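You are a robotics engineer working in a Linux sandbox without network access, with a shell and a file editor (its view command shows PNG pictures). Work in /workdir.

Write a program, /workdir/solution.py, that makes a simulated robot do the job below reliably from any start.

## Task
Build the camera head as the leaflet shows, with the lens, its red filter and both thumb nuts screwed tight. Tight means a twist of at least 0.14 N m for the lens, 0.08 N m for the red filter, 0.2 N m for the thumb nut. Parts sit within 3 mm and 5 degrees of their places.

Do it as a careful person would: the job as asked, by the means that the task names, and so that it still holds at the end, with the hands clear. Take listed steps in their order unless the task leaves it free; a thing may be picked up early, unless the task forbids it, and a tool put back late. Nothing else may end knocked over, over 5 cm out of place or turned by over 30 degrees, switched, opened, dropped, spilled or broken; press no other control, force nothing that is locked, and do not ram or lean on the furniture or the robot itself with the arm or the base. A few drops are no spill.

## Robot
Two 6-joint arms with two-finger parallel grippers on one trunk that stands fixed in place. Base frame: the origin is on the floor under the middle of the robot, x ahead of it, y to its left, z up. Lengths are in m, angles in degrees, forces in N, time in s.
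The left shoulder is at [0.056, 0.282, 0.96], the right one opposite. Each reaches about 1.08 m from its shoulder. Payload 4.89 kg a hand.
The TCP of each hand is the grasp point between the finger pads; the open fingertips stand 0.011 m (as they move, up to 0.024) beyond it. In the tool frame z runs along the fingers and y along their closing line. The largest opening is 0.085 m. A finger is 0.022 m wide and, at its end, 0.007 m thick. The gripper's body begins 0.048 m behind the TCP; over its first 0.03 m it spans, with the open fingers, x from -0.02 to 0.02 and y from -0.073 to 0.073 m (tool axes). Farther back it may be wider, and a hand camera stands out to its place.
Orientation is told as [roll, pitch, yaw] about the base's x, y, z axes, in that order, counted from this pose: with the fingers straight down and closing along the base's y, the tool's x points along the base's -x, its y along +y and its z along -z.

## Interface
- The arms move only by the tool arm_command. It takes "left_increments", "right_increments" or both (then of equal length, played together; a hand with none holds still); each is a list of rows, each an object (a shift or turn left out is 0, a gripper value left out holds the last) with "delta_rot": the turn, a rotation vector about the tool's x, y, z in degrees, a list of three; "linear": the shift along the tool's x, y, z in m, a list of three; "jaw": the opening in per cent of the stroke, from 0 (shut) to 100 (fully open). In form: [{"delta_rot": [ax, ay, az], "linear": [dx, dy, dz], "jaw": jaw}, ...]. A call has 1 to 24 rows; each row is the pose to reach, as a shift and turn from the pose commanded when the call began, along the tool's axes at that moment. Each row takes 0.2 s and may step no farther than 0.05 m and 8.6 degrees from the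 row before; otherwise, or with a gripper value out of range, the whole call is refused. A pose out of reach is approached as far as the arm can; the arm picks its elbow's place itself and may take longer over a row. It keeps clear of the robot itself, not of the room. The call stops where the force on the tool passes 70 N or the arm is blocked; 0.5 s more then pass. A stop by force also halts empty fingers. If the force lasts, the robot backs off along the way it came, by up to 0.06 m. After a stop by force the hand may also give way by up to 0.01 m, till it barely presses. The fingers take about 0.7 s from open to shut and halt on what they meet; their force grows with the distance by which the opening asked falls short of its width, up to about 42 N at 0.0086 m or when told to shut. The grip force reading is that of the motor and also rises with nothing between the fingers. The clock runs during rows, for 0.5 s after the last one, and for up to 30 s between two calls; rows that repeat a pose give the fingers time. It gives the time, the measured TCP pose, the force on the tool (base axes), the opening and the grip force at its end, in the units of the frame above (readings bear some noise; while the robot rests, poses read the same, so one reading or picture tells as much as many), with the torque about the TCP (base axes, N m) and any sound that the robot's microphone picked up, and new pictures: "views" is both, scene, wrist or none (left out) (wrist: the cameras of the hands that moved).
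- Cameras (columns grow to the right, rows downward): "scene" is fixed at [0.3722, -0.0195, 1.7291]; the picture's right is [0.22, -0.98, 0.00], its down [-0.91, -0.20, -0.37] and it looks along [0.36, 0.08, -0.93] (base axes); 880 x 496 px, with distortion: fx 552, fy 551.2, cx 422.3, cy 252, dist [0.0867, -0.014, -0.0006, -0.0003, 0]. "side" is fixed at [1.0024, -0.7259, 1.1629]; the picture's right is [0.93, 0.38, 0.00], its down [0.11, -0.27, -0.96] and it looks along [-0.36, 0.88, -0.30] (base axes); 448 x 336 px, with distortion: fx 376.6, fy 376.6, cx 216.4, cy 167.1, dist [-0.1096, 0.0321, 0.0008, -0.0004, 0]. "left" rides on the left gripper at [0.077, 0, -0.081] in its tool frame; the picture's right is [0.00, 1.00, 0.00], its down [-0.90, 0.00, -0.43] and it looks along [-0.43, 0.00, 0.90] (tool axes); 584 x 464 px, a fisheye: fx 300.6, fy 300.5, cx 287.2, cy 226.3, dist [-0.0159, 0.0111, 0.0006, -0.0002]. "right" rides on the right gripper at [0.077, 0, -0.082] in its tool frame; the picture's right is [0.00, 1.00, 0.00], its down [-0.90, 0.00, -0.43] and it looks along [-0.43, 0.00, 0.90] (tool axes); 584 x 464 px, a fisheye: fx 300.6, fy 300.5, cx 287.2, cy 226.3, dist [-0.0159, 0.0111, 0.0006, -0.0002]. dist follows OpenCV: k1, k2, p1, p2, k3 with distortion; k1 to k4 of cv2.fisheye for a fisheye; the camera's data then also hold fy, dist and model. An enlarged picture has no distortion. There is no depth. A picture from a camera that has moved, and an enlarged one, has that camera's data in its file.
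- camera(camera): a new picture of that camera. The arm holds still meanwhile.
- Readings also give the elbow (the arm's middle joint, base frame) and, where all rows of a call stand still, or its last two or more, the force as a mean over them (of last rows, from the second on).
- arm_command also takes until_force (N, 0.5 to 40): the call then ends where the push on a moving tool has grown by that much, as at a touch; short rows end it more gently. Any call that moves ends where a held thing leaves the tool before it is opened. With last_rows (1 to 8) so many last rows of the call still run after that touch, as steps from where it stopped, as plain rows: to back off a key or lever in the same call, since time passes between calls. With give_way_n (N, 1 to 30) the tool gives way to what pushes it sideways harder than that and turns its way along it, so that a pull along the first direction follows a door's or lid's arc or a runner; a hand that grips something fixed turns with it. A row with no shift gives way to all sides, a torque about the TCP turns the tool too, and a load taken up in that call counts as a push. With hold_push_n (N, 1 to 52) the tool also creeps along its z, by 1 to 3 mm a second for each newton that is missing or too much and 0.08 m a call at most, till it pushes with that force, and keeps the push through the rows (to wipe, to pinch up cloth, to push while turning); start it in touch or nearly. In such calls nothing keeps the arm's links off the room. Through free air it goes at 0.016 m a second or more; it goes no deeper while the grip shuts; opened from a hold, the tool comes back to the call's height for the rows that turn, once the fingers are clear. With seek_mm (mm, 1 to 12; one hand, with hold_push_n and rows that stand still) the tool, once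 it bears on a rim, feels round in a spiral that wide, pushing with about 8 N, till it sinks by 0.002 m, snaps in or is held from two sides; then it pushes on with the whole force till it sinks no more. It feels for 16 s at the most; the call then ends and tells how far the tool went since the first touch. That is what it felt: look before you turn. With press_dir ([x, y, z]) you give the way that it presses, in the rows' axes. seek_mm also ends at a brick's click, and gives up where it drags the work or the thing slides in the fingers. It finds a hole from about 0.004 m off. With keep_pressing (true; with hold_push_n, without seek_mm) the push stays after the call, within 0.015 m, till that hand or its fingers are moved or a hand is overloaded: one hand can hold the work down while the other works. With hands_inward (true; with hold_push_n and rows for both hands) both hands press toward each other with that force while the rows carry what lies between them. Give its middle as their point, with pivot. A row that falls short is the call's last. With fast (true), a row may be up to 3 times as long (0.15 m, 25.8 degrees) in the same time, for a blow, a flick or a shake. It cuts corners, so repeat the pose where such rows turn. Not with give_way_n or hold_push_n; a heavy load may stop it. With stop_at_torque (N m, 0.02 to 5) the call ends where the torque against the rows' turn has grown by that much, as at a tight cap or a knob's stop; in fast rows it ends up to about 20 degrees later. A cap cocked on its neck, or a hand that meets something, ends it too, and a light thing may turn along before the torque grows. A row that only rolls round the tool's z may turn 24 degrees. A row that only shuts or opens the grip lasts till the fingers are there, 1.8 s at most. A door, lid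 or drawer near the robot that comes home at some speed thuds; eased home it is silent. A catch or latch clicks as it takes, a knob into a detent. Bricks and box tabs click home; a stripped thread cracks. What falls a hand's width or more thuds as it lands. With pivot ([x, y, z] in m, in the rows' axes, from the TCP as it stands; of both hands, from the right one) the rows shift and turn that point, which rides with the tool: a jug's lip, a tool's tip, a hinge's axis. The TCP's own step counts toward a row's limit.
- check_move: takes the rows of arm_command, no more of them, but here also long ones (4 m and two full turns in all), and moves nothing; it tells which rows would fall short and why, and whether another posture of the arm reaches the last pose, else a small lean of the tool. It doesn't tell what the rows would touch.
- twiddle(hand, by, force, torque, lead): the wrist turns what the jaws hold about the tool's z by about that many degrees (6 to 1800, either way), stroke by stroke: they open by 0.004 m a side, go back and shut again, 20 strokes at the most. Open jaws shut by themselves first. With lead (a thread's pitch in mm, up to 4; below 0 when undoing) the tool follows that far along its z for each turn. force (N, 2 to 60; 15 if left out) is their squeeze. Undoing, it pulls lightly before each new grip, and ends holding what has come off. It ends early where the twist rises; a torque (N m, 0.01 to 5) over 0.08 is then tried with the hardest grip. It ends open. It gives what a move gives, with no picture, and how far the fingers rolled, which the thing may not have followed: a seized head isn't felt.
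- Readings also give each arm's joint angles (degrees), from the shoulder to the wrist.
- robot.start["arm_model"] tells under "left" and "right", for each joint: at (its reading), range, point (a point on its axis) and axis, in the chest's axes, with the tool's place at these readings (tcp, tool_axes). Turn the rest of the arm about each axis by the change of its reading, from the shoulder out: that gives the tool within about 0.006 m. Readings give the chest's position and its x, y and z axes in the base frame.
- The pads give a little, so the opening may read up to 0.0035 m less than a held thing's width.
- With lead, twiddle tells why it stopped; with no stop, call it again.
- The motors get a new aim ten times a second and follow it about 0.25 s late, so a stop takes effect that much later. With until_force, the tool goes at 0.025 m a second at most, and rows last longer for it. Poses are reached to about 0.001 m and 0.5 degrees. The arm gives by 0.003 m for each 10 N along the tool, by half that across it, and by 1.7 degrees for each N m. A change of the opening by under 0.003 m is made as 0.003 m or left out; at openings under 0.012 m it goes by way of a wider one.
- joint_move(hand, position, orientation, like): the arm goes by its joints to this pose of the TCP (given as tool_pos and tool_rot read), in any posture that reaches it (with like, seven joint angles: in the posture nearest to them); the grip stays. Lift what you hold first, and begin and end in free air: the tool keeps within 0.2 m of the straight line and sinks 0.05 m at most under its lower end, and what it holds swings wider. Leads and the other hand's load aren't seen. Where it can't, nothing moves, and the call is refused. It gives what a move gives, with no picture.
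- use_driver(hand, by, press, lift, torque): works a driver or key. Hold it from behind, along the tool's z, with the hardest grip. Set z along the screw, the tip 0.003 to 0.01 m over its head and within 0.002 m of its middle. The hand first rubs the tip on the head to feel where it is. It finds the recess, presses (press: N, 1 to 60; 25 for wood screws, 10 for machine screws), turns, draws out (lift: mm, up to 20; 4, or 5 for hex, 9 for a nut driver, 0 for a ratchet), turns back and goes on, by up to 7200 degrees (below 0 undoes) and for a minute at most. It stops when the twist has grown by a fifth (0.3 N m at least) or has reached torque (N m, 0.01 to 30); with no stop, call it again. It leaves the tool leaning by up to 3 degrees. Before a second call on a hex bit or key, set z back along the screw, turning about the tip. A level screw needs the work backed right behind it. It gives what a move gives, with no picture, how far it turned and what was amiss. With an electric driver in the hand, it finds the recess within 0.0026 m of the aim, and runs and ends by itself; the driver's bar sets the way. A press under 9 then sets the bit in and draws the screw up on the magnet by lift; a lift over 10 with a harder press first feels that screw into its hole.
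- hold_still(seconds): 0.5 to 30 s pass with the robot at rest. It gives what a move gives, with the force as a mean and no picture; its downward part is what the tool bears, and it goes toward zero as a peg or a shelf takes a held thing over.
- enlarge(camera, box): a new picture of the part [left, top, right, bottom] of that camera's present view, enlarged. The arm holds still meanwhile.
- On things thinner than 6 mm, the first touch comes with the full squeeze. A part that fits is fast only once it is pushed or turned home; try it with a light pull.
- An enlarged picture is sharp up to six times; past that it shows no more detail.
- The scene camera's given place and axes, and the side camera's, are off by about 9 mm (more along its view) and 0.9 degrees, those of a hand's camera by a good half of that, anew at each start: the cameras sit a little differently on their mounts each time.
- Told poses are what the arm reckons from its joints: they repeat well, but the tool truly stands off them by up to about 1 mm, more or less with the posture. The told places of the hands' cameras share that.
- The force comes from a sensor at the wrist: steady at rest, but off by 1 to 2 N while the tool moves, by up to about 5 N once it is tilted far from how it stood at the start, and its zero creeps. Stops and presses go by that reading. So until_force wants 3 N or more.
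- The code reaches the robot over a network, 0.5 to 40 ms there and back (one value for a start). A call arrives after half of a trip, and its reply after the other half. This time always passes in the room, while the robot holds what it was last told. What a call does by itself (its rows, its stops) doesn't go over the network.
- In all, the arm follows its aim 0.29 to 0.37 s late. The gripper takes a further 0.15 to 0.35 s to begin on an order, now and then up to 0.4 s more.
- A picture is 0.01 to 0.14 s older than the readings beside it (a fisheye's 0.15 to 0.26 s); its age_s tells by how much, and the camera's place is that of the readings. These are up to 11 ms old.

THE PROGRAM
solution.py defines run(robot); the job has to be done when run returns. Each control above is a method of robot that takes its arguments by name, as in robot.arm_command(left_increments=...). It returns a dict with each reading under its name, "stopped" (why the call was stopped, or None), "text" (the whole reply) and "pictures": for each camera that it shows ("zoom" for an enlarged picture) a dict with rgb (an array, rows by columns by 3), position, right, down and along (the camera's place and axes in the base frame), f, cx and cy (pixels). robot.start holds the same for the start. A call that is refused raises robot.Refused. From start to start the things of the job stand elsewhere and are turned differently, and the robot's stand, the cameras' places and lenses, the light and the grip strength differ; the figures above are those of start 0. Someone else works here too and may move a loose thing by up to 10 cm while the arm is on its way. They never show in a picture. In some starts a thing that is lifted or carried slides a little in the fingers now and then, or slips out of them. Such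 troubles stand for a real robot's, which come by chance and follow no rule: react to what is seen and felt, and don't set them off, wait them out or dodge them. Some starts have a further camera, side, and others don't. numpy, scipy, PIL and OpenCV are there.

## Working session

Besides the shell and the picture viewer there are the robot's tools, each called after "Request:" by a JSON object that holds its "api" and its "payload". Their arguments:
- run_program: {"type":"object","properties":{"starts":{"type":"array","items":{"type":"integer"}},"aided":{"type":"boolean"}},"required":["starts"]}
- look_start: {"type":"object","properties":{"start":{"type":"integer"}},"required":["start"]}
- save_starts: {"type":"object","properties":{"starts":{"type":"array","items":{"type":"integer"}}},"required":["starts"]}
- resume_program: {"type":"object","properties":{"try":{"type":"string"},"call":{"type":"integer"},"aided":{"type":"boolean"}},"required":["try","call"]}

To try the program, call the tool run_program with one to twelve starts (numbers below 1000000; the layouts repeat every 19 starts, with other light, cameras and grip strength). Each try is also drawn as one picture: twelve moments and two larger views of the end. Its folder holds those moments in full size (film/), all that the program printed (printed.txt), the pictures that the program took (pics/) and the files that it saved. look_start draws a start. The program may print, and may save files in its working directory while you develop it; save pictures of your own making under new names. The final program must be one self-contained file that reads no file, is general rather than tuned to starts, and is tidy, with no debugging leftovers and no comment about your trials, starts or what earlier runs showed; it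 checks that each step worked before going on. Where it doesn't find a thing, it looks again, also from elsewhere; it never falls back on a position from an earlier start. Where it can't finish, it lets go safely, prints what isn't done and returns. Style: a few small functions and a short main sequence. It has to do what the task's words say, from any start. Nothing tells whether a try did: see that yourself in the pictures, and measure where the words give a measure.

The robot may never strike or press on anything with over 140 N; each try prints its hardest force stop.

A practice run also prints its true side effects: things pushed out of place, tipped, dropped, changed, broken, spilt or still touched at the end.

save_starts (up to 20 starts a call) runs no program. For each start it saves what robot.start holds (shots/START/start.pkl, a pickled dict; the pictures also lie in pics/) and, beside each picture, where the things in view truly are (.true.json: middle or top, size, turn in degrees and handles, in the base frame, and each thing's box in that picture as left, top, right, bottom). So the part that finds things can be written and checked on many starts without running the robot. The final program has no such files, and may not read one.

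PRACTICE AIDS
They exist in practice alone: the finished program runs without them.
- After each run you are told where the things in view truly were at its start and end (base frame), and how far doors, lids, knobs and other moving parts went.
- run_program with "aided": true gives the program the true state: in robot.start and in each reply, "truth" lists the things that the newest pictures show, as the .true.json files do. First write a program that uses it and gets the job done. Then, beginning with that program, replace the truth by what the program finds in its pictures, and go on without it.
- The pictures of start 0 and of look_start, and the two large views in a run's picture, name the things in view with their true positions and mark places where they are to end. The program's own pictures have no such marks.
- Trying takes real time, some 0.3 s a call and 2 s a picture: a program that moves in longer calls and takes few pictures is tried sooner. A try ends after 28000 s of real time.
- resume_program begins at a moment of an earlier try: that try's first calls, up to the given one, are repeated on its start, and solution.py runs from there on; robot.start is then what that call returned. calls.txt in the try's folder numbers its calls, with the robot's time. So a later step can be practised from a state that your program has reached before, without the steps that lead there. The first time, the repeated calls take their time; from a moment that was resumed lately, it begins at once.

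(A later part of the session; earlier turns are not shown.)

Request:
{"api": "run_program", "payload": {"starts": [129,130,131,132,133,134,135,136,137,138,139,140]}}

```text
start 129: the program ran to its end; ended at 1418 s after 455 calls; force stops 0; side effects: none; picture: runs/045_start129/film.png
truly, at the start (base frame, m): camera body middle [0.645, -0.008, 0.806], turned -42.0 degrees; ring light middle [0.887, -0.1, 0.759], turned 148.0 degrees; spacer middle [0.55, 0.139, 0.793], turned -42.0 degrees; spacer middle [0.498, 0.186, 0.793], turned -42.0 degrees; lens middle [0.519, -0.153, 0.768], turned 119.0 degrees; red filter middle [0.576, 0.092, 0.756], turned -6.0 degrees; thumb nut middle [0.464, -0.114, 0.757], turned 78.0 degrees; thumb nut middle [0.775, -0.322, 0.757], turned -146.0 degrees; camera kit board middle [0.615, -0.042, 0.754], turned -42.0 degrees; leaflet middle [0.951, 0.139, 0.873], turned -48.0 degrees
truly, at the end (base frame, m): camera body middle [0.646, -0.01, 0.806], turned -46.0 degrees; ring light middle [0.646, -0.01, 0.845], turned 134.0 degrees; spacer middle [0.687, -0.053, 0.805], turned -37.0 degrees; spacer middle [0.604, 0.032, 0.805], turned -37.0 degrees; lens middle [0.646, -0.01, 0.826], turned -136.0 degrees; red filter middle [0.646, -0.01, 0.851], turned -19.0 degrees; thumb nut middle [0.604, 0.032, 0.861], turned 82.0 degrees; thumb nut middle [0.688, -0.053, 0.861], turned -123.0 degrees
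The camera head is built.

start 130: the program ran to its end; ended at 1490 s after 497 calls; force stops 0; side effects: none; picture: runs/045_start130/film.png
truly, at the start (base frame, m): camera body middle [0.741, -0.048, 0.806], turned -43.0 degrees; ring light middle [0.988, -0.199, 0.759], turned 2.0 degrees; spacer middle [0.647, 0.101, 0.793], turned -43.0 degrees; spacer middle [0.595, 0.148, 0.793], turned -43.0 degrees; lens middle [0.625, -0.202, 0.768], turned 164.0 degrees; red filter middle [0.605, 0.204, 0.756], turned 143.0 degrees; thumb nut middle [0.715, -0.267, 0.757], turned -115.0 degrees; thumb nut middle [0.888, -0.117, 0.757], turned -86.0 degrees; camera kit board middle [0.711, -0.081, 0.754], turned -43.0 degrees
truly, at the end (base frame, m): camera body middle [0.74, -0.048, 0.806], turned -43.0 degrees; ring light middle [0.74, -0.048, 0.845], turned -43.0 degrees; spacer middle [0.784, -0.089, 0.805], turned -25.0 degrees; spacer middle [0.696, -0.007, 0.805], turned -35.0 degrees; lens middle [0.74, -0.048, 0.826], turned -123.0 degrees; red filter middle [0.74, -0.048, 0.851], turned 151.0 degrees; thumb nut middle [0.784, -0.089, 0.861], turned -87.0 degrees; thumb nut middle [0.696, -0.007, 0.861], turned -71.0 degrees
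install: it slipped out of the fingers
install: it slipped out of the fingers
The camera head is built.

start 131: the program ran to its end; ended at 1502 s after 475 calls; force stops 0; side effects: none; picture: runs/045_start131/film.png
truly, at the start (base frame, m): camera body middle [0.673, 0.011, 0.806], turned -48.0 degrees; ring light middle [0.85, -0.075, 0.759], turned -30.0 degrees; spacer middle [0.593, 0.167, 0.793], turned -48.0 degrees; spacer middle [0.546, 0.219, 0.793], turned -48.0 degrees; lens middle [0.543, 0.061, 0.768], turned 167.0 degrees; red filter middle [0.5, 0.265, 0.756], turned -165.0 degrees; thumb nut middle [0.64, -0.212, 0.757], turned 173.0 degrees; thumb nut middle [0.795, -0.253, 0.757], turned -88.0 degrees; camera kit board middle [0.64, -0.02, 0.754], turned -48.0 degrees; leaflet middle [0.906, 0.185, 0.873], turned -43.0 degrees
truly, at the end (base frame, m): camera body middle [0.673, 0.01, 0.806], turned -48.0 degrees; ring light middle [0.674, 0.01, 0.845], turned -48.0 degrees; spacer middle [0.713, -0.035, 0.805], turned -46.0 degrees; spacer middle [0.634, 0.054, 0.805], turned -46.0 degrees; lens middle [0.673, 0.01, 0.826], turned -153.0 degrees; red filter middle [0.673, 0.01, 0.851], turned 161.0 degrees; thumb nut middle [0.633, 0.055, 0.861], turned -178.0 degrees; thumb nut middle [0.713, -0.035, 0.861], turned -66.0 degrees
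install: it slipped out of the fingers
The camera head is built.

start 132: the program ran to its end; ended at 1418 s after 450 calls; force stops 0; side effects: none; picture: runs/045_start132/film.png
truly, at the start (base frame, m): camera body middle [0.778, 0.052, 0.806], turned -43.0 degrees; ring light middle [0.909, -0.156, 0.759], turned -23.0 degrees; spacer middle [0.683, 0.2, 0.793], turned -43.0 degrees; spacer middle [0.632, 0.248, 0.793], turned -43.0 degrees; lens middle [0.571, 0.02, 0.768], turned 1.0 degrees; red filter middle [0.475, 0.129, 0.756], turned 18.0 degrees; thumb nut middle [0.744, -0.172, 0.757], turned 167.0 degrees; thumb nut middle [0.628, -0.013, 0.757], turned -160.0 degrees; camera kit board middle [0.747, 0.019, 0.754], turned -43.0 degrees; leaflet middle [0.952, 0.286, 0.873], turned -57.0 degrees
truly, at the end (base frame, m): camera body middle [0.776, 0.052, 0.806], turned -43.0 degrees; ring light middle [0.777, 0.053, 0.845], turned -43.0 degrees; spacer middle [0.82, 0.011, 0.805], turned -35.0 degrees; spacer middle [0.732, 0.092, 0.805], turned -35.0 degrees; lens middle [0.776, 0.052, 0.826], turned 3.0 degrees; red filter middle [0.776, 0.052, 0.851], turned 23.0 degrees; thumb nut middle [0.82, 0.012, 0.861], turned -174.0 degrees; thumb nut middle [0.732, 0.093, 0.861], turned -151.0 degrees
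The camera head is built.

start 133: the program ran to its end; ended at 1490 s after 489 calls; force stops 0; side effects: none; picture: runs/045_start133/film.png
truly, at the start (base frame, m): camera body middle [0.742, 0.094, 0.806], turned -43.0 degrees; ring light middle [0.946, 0.047, 0.759], turned 4.0 degrees; spacer middle [0.648, 0.243, 0.793], turned -43.0 degrees; spacer middle [0.597, 0.29, 0.793], turned -43.0 degrees; lens middle [0.651, -0.047, 0.768], turned -87.0 degrees; red filter middle [0.495, 0.082, 0.756], turned -88.0 degrees; thumb nut middle [0.602, 0.016, 0.757], turned 64.0 degrees; thumb nut middle [0.858, -0.059, 0.757], turned -167.0 degrees; leaflet middle [0.974, 0.324, 0.873], turned -42.0 degrees; camera kit board middle [0.712, 0.061, 0.754], turned -43.0 degrees
truly, at the end (base frame, m): camera body middle [0.742, 0.093, 0.806], turned -43.0 degrees; ring light middle [0.742, 0.093, 0.845], turned -44.0 degrees; spacer middle [0.785, 0.052, 0.805], turned -34.0 degrees; spacer middle [0.698, 0.134, 0.805], turned -33.0 degrees; lens middle [0.742, 0.093, 0.826], turned -133.0 degrees; red filter middle [0.742, 0.093, 0.851], turned -79.0 degrees; thumb nut middle [0.698, 0.134, 0.861], turned 60.0 degrees; thumb nut middle [0.785, 0.052, 0.861], turned -160.0 degrees
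The camera head is built.

start 134: the program ran to its end; ended at 1529 s after 477 calls; force stops 0; side effects: none; picture: runs/045_start134/film.png
truly, at the start (base frame, m): camera body middle [0.481, -0.034, 0.806], turned -91.0 degrees; ring light middle [0.609, -0.024, 0.757], turned -91.0 degrees; spacer middle [0.529, 0.136, 0.793], turned -91.0 degrees; spacer middle [0.53, 0.206, 0.793], turned -91.0 degrees; lens middle [0.431, 0.153, 0.768], turned 147.0 degrees; red filter middle [0.363, 0.18, 0.756], turned -5.0 degrees; thumb nut middle [0.518, -0.151, 0.757], turned -143.0 degrees; thumb nut middle [0.363, -0.351, 0.752], turned 161.0 degrees; leaflet middle [0.793, -0.018, 0.873], turned -96.0 degrees; camera kit board middle [0.436, -0.033, 0.754], turned -91.0 degrees
truly, at the end (base frame, m): camera body middle [0.481, -0.034, 0.806], turned -90.0 degrees; ring light middle [0.481, -0.034, 0.845], turned -90.0 degrees; spacer middle [0.481, -0.094, 0.805], turned -133.0 degrees; spacer middle [0.481, 0.025, 0.805], turned -131.0 degrees; lens middle [0.481, -0.034, 0.826], turned 26.0 degrees; red filter middle [0.481, -0.034, 0.851], turned -54.0 degrees; thumb nut middle [0.481, -0.094, 0.861], turned -164.0 degrees; thumb nut middle [0.481, 0.026, 0.861], turned 177.0 degrees
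The camera head is built.

start 135: the program ran to its end; ended at 1531 s after 528 calls; force stops 0; side effects: none; picture: runs/045_start135/film.png
truly, at the start (base frame, m): camera body middle [0.801, -0.051, 0.806], turned -43.0 degrees; ring light middle [0.775, -0.235, 0.759], turned 139.0 degrees; spacer middle [0.708, 0.098, 0.793], turned -43.0 degrees; spacer middle [0.657, 0.146, 0.793], turned -43.0 degrees; lens middle [0.655, 0.073, 0.768], turned 157.0 degrees; red filter middle [0.583, -0.06, 0.756], turned 149.0 degrees; thumb nut middle [0.883, 0.0, 0.757], turned -168.0 degrees; thumb nut middle [1.043, -0.186, 0.757], turned 94.0 degrees; camera kit board middle [0.77, -0.084, 0.754], turned -43.0 degrees
truly, at the end (base frame, m): camera body middle [0.8, -0.05, 0.806], turned -45.0 degrees; ring light middle [0.8, -0.05, 0.845], turned 135.0 degrees; spacer middle [0.843, -0.093, 0.805], turned -28.0 degrees; spacer middle [0.758, -0.008, 0.805], turned -28.0 degrees; lens middle [0.8, -0.05, 0.826], turned -131.0 degrees; red filter middle [0.8, -0.05, 0.851], turned 174.0 degrees; thumb nut middle [0.843, -0.092, 0.861], turned -82.0 degrees; thumb nut middle [0.758, -0.007, 0.861], turned 97.0 degrees
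The camera head is built.

start 136: the program ran to its end; ended at 1604 s after 576 calls; force stops 0; side effects: none; picture: runs/045_start136/film.png
truly, at the start (base frame, m): camera body middle [0.741, -0.115, 0.806], turned -45.0 degrees; ring light middle [0.629, -0.249, 0.759], turned 95.0 degrees; spacer middle [0.652, 0.036, 0.793], turned -45.0 degrees; spacer middle [0.602, 0.085, 0.793], turned -45.0 degrees; lens middle [0.834, -0.194, 0.768], turned 134.0 degrees; red filter middle [0.739, 0.058, 0.753], turned -147.0 degrees; thumb nut middle [0.968, -0.287, 0.757], turned -137.0 degrees; thumb nut middle [0.798, -0.31, 0.757], turned 105.0 degrees; camera kit board middle [0.71, -0.147, 0.754], turned -45.0 degrees
truly, at the end (base frame, m): camera body middle [0.74, -0.115, 0.806], turned -45.0 degrees; ring light middle [0.74, -0.115, 0.845], turned 135.0 degrees; spacer middle [0.782, -0.157, 0.805], turned -30.0 degrees; spacer middle [0.697, -0.072, 0.805], turned -30.0 degrees; lens middle [0.74, -0.115, 0.826], turned -21.0 degrees; red filter middle [0.74, -0.115, 0.851], turned -145.0 degrees; thumb nut middle [0.782, -0.157, 0.861], turned -136.0 degrees; thumb nut middle [0.697, -0.072, 0.861], turned 129.0 degrees
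truly, parts that move: brown mailer left outer wall turns from 90 (shut) to 0 (open) degrees: -0 at the start, -0 to -0 on the way, -0 at the end; brown mailer left inner wall turns from 90 (shut) to 0 (open) degrees: 0 at the start, 0 to 0 on the way, 0 at the end
install: the red filter has slid in the fingers
install: the grip on the thumb nut missed
The camera head is built.

start 137: the program ran to its end; ended at 1443 s after 480 calls; force stops 0; side effects: none; picture: runs/045_start137/film.png
truly, at the start (base frame, m): camera body middle [0.723, 0.024, 0.806], turned -45.0 degrees; ring light middle [0.88, 0.052, 0.756], turned 158.0 degrees; spacer middle [0.634, 0.176, 0.793], turned -45.0 degrees; spacer middle [0.584, 0.225, 0.793], turned -45.0 degrees; lens middle [0.634, -0.153, 0.768], turned -128.0 degrees; red filter middle [0.726, 0.174, 0.756], turned 83.0 degrees; thumb nut middle [0.832, -0.303, 0.757], turned 88.0 degrees; thumb nut middle [0.715, -0.244, 0.757], turned -130.0 degrees; leaflet middle [0.964, 0.237, 0.873], turned -43.0 degrees; camera kit board middle [0.691, -0.008, 0.754], turned -45.0 degrees
truly, at the end (base frame, m): camera body middle [0.722, 0.023, 0.806], turned -45.0 degrees; ring light middle [0.723, 0.023, 0.845], turned 135.0 degrees; spacer middle [0.765, -0.019, 0.805], turned -27.0 degrees; spacer middle [0.68, 0.066, 0.805], turned -40.0 degrees; lens middle [0.722, 0.023, 0.826], turned -135.0 degrees; red filter middle [0.722, 0.023, 0.851], turned 100.0 degrees; thumb nut middle [0.765, -0.019, 0.861], turned 110.0 degrees; thumb nut middle [0.68, 0.066, 0.861], turned -107.0 degrees
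The camera head is built.

start 138: the program ran to its end; ended at 1434 s after 482 calls; force stops 0; side effects: none; picture: runs/045_start138/film.png
truly, at the start (base frame, m): camera body middle [0.751, -0.032, 0.806], turned -53.0 degrees; ring light middle [0.915, -0.143, 0.759], turned -127.0 degrees; spacer middle [0.684, 0.131, 0.793], turned -53.0 degrees; spacer middle [0.642, 0.187, 0.793], turned -53.0 degrees; lens middle [0.73, 0.093, 0.768], turned -138.0 degrees; red filter middle [0.647, 0.11, 0.756], turned -133.0 degrees; thumb nut middle [0.651, 0.047, 0.757], turned 129.0 degrees; thumb nut middle [0.753, -0.174, 0.757], turned 18.0 degrees; camera kit board middle [0.715, -0.059, 0.754], turned -53.0 degrees; leaflet middle [0.94, 0.191, 0.873], turned -39.0 degrees
truly, at the end (base frame, m): camera body middle [0.75, -0.032, 0.806], turned -53.0 degrees; ring light middle [0.75, -0.033, 0.845], turned 127.0 degrees; spacer middle [0.786, -0.081, 0.805], turned -44.0 degrees; spacer middle [0.714, 0.015, 0.805], turned -56.0 degrees; lens middle [0.75, -0.032, 0.826], turned -119.0 degrees; red filter middle [0.75, -0.032, 0.851], turned -151.0 degrees; thumb nut middle [0.714, 0.016, 0.861], turned 115.0 degrees; thumb nut middle [0.786, -0.08, 0.861], turned 26.0 degrees
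The camera head is built.

start 139: the program ran to its end; ended at 1700 s after 557 calls; force stops 0; side effects: none; picture: runs/045_start139/film.png
truly, at the start (base frame, m): camera body middle [0.494, -0.381, 0.806], turned -89.0 degrees; ring light middle [0.55, -0.615, 0.759], turned 69.0 degrees; spacer middle [0.537, -0.21, 0.793], turned -89.0 degrees; spacer middle [0.536, -0.14, 0.793], turned -89.0 degrees; lens middle [0.336, -0.483, 0.768], turned -109.0 degrees; red filter middle [0.504, -0.06, 0.751], turned -39.0 degrees; thumb nut middle [0.333, -0.298, 0.757], turned 74.0 degrees; thumb nut middle [0.323, -0.683, 0.757], turned 126.0 degrees; camera kit board middle [0.449, -0.382, 0.754], turned -89.0 degrees
truly, at the end (base frame, m): camera body middle [0.492, -0.38, 0.806], turned -92.0 degrees; ring light middle [0.492, -0.38, 0.845], turned 88.0 degrees; spacer middle [0.494, -0.32, 0.805], turned -101.0 degrees; spacer middle [0.49, -0.439, 0.805], turned -111.0 degrees; lens middle [0.492, -0.38, 0.826], turned 118.0 degrees; red filter middle [0.492, -0.38, 0.851], turned -154.0 degrees; thumb nut middle [0.49, -0.44, 0.861], turned 48.0 degrees; thumb nut middle [0.494, -0.32, 0.861], turned 165.0 degrees; camera kit board middle [0.449, -0.382, 0.754], turned -89.0 degrees
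The camera head is built.

start 140: the program ran to its end; ended at 1461 s after 464 calls; force stops 0; side effects: none; picture: runs/045_start140/film.png
truly, at the start (base frame, m): camera body middle [0.721, -0.023, 0.806], turned -48.0 degrees; ring light middle [0.89, -0.136, 0.759], turned 77.0 degrees; spacer middle [0.642, 0.134, 0.793], turned -48.0 degrees; spacer middle [0.595, 0.186, 0.793], turned -48.0 degrees; lens middle [0.505, -0.001, 0.768], turned -158.0 degrees; red filter middle [0.76, 0.087, 0.756], turned 8.0 degrees; thumb nut middle [0.611, -0.191, 0.757], turned -119.0 degrees; thumb nut middle [0.738, -0.218, 0.757], turned 177.0 degrees; camera kit board middle [0.687, -0.053, 0.754], turned -48.0 degrees
truly, at the end (base frame, m): camera body middle [0.72, -0.024, 0.806], turned -50.0 degrees; ring light middle [0.72, -0.024, 0.845], turned -51.0 degrees; spacer middle [0.757, -0.07, 0.805], turned -39.0 degrees; spacer middle [0.681, 0.023, 0.805], turned -49.0 degrees; lens middle [0.72, -0.024, 0.826], turned 93.0 degrees; red filter middle [0.72, -0.024, 0.851], turned 30.0 degrees; thumb nut middle [0.681, 0.022, 0.861], turned -110.0 degrees; thumb nut middle [0.758, -0.07, 0.861], turned -174.0 degrees
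install: the lens has been moved
The camera head is built.
```

View /workdir/runs/045_start136/film.png

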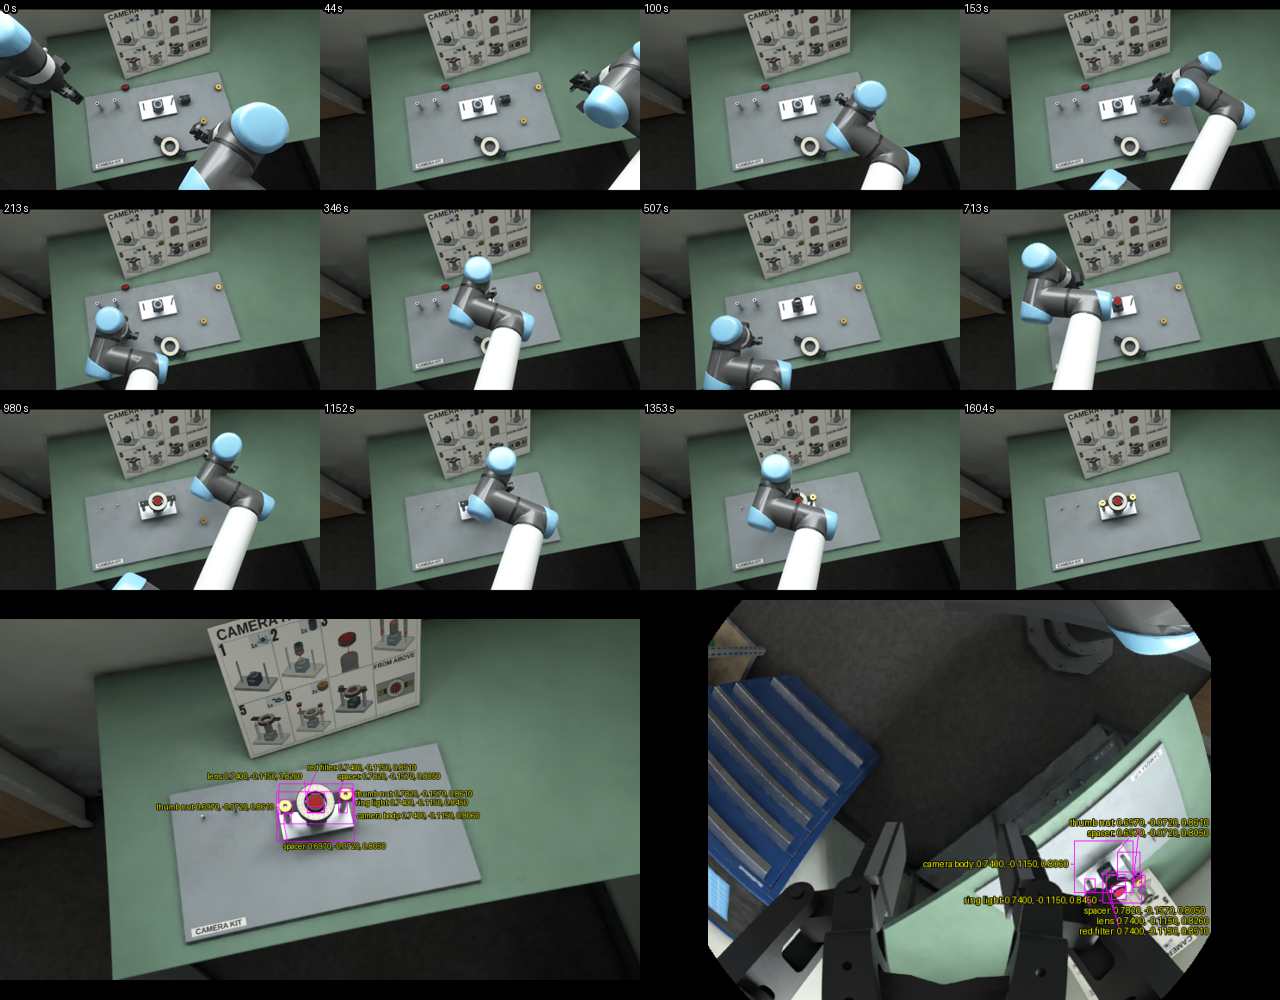

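```bash
cd /workdir && md5sum solution.py runs/045_start136/solution.py && grep -nE "open\(|pickle|truth|import os" solution.py; for d in runs/045_*; do echo "$d: $(tr '\n' '|' < $d/printed.txt)"; done
```

```text
60bb68e429d2ed8f8c6cdc052f31e68c  solution.py
60bb68e429d2ed8f8c6cdc052f31e68c  runs/045_start136/solution.py
runs/045_start129: The camera head is built.|
runs/045_start130: install: it slipped out of the fingers|install: it slipped out of the fingers|The camera head is built.|
runs/045_start131: install: it slipped out of the fingers|The camera head is built.|
runs/045_start132: The camera head is built.|
runs/045_start133: The camera head is built.|
runs/045_start134: The camera head is built.|
runs/045_start135: The camera head is built.|
runs/045_start136: install: the red filter has slid in the fingers|install: the grip on the thumb nut missed|The camera head is built.|
runs/045_start137: The camera head is built.|
runs/045_start138: The camera head is built.|
runs/045_start139: The camera head is built.|
runs/045_start140: install: the lens has been moved|The camera head is built.|
```

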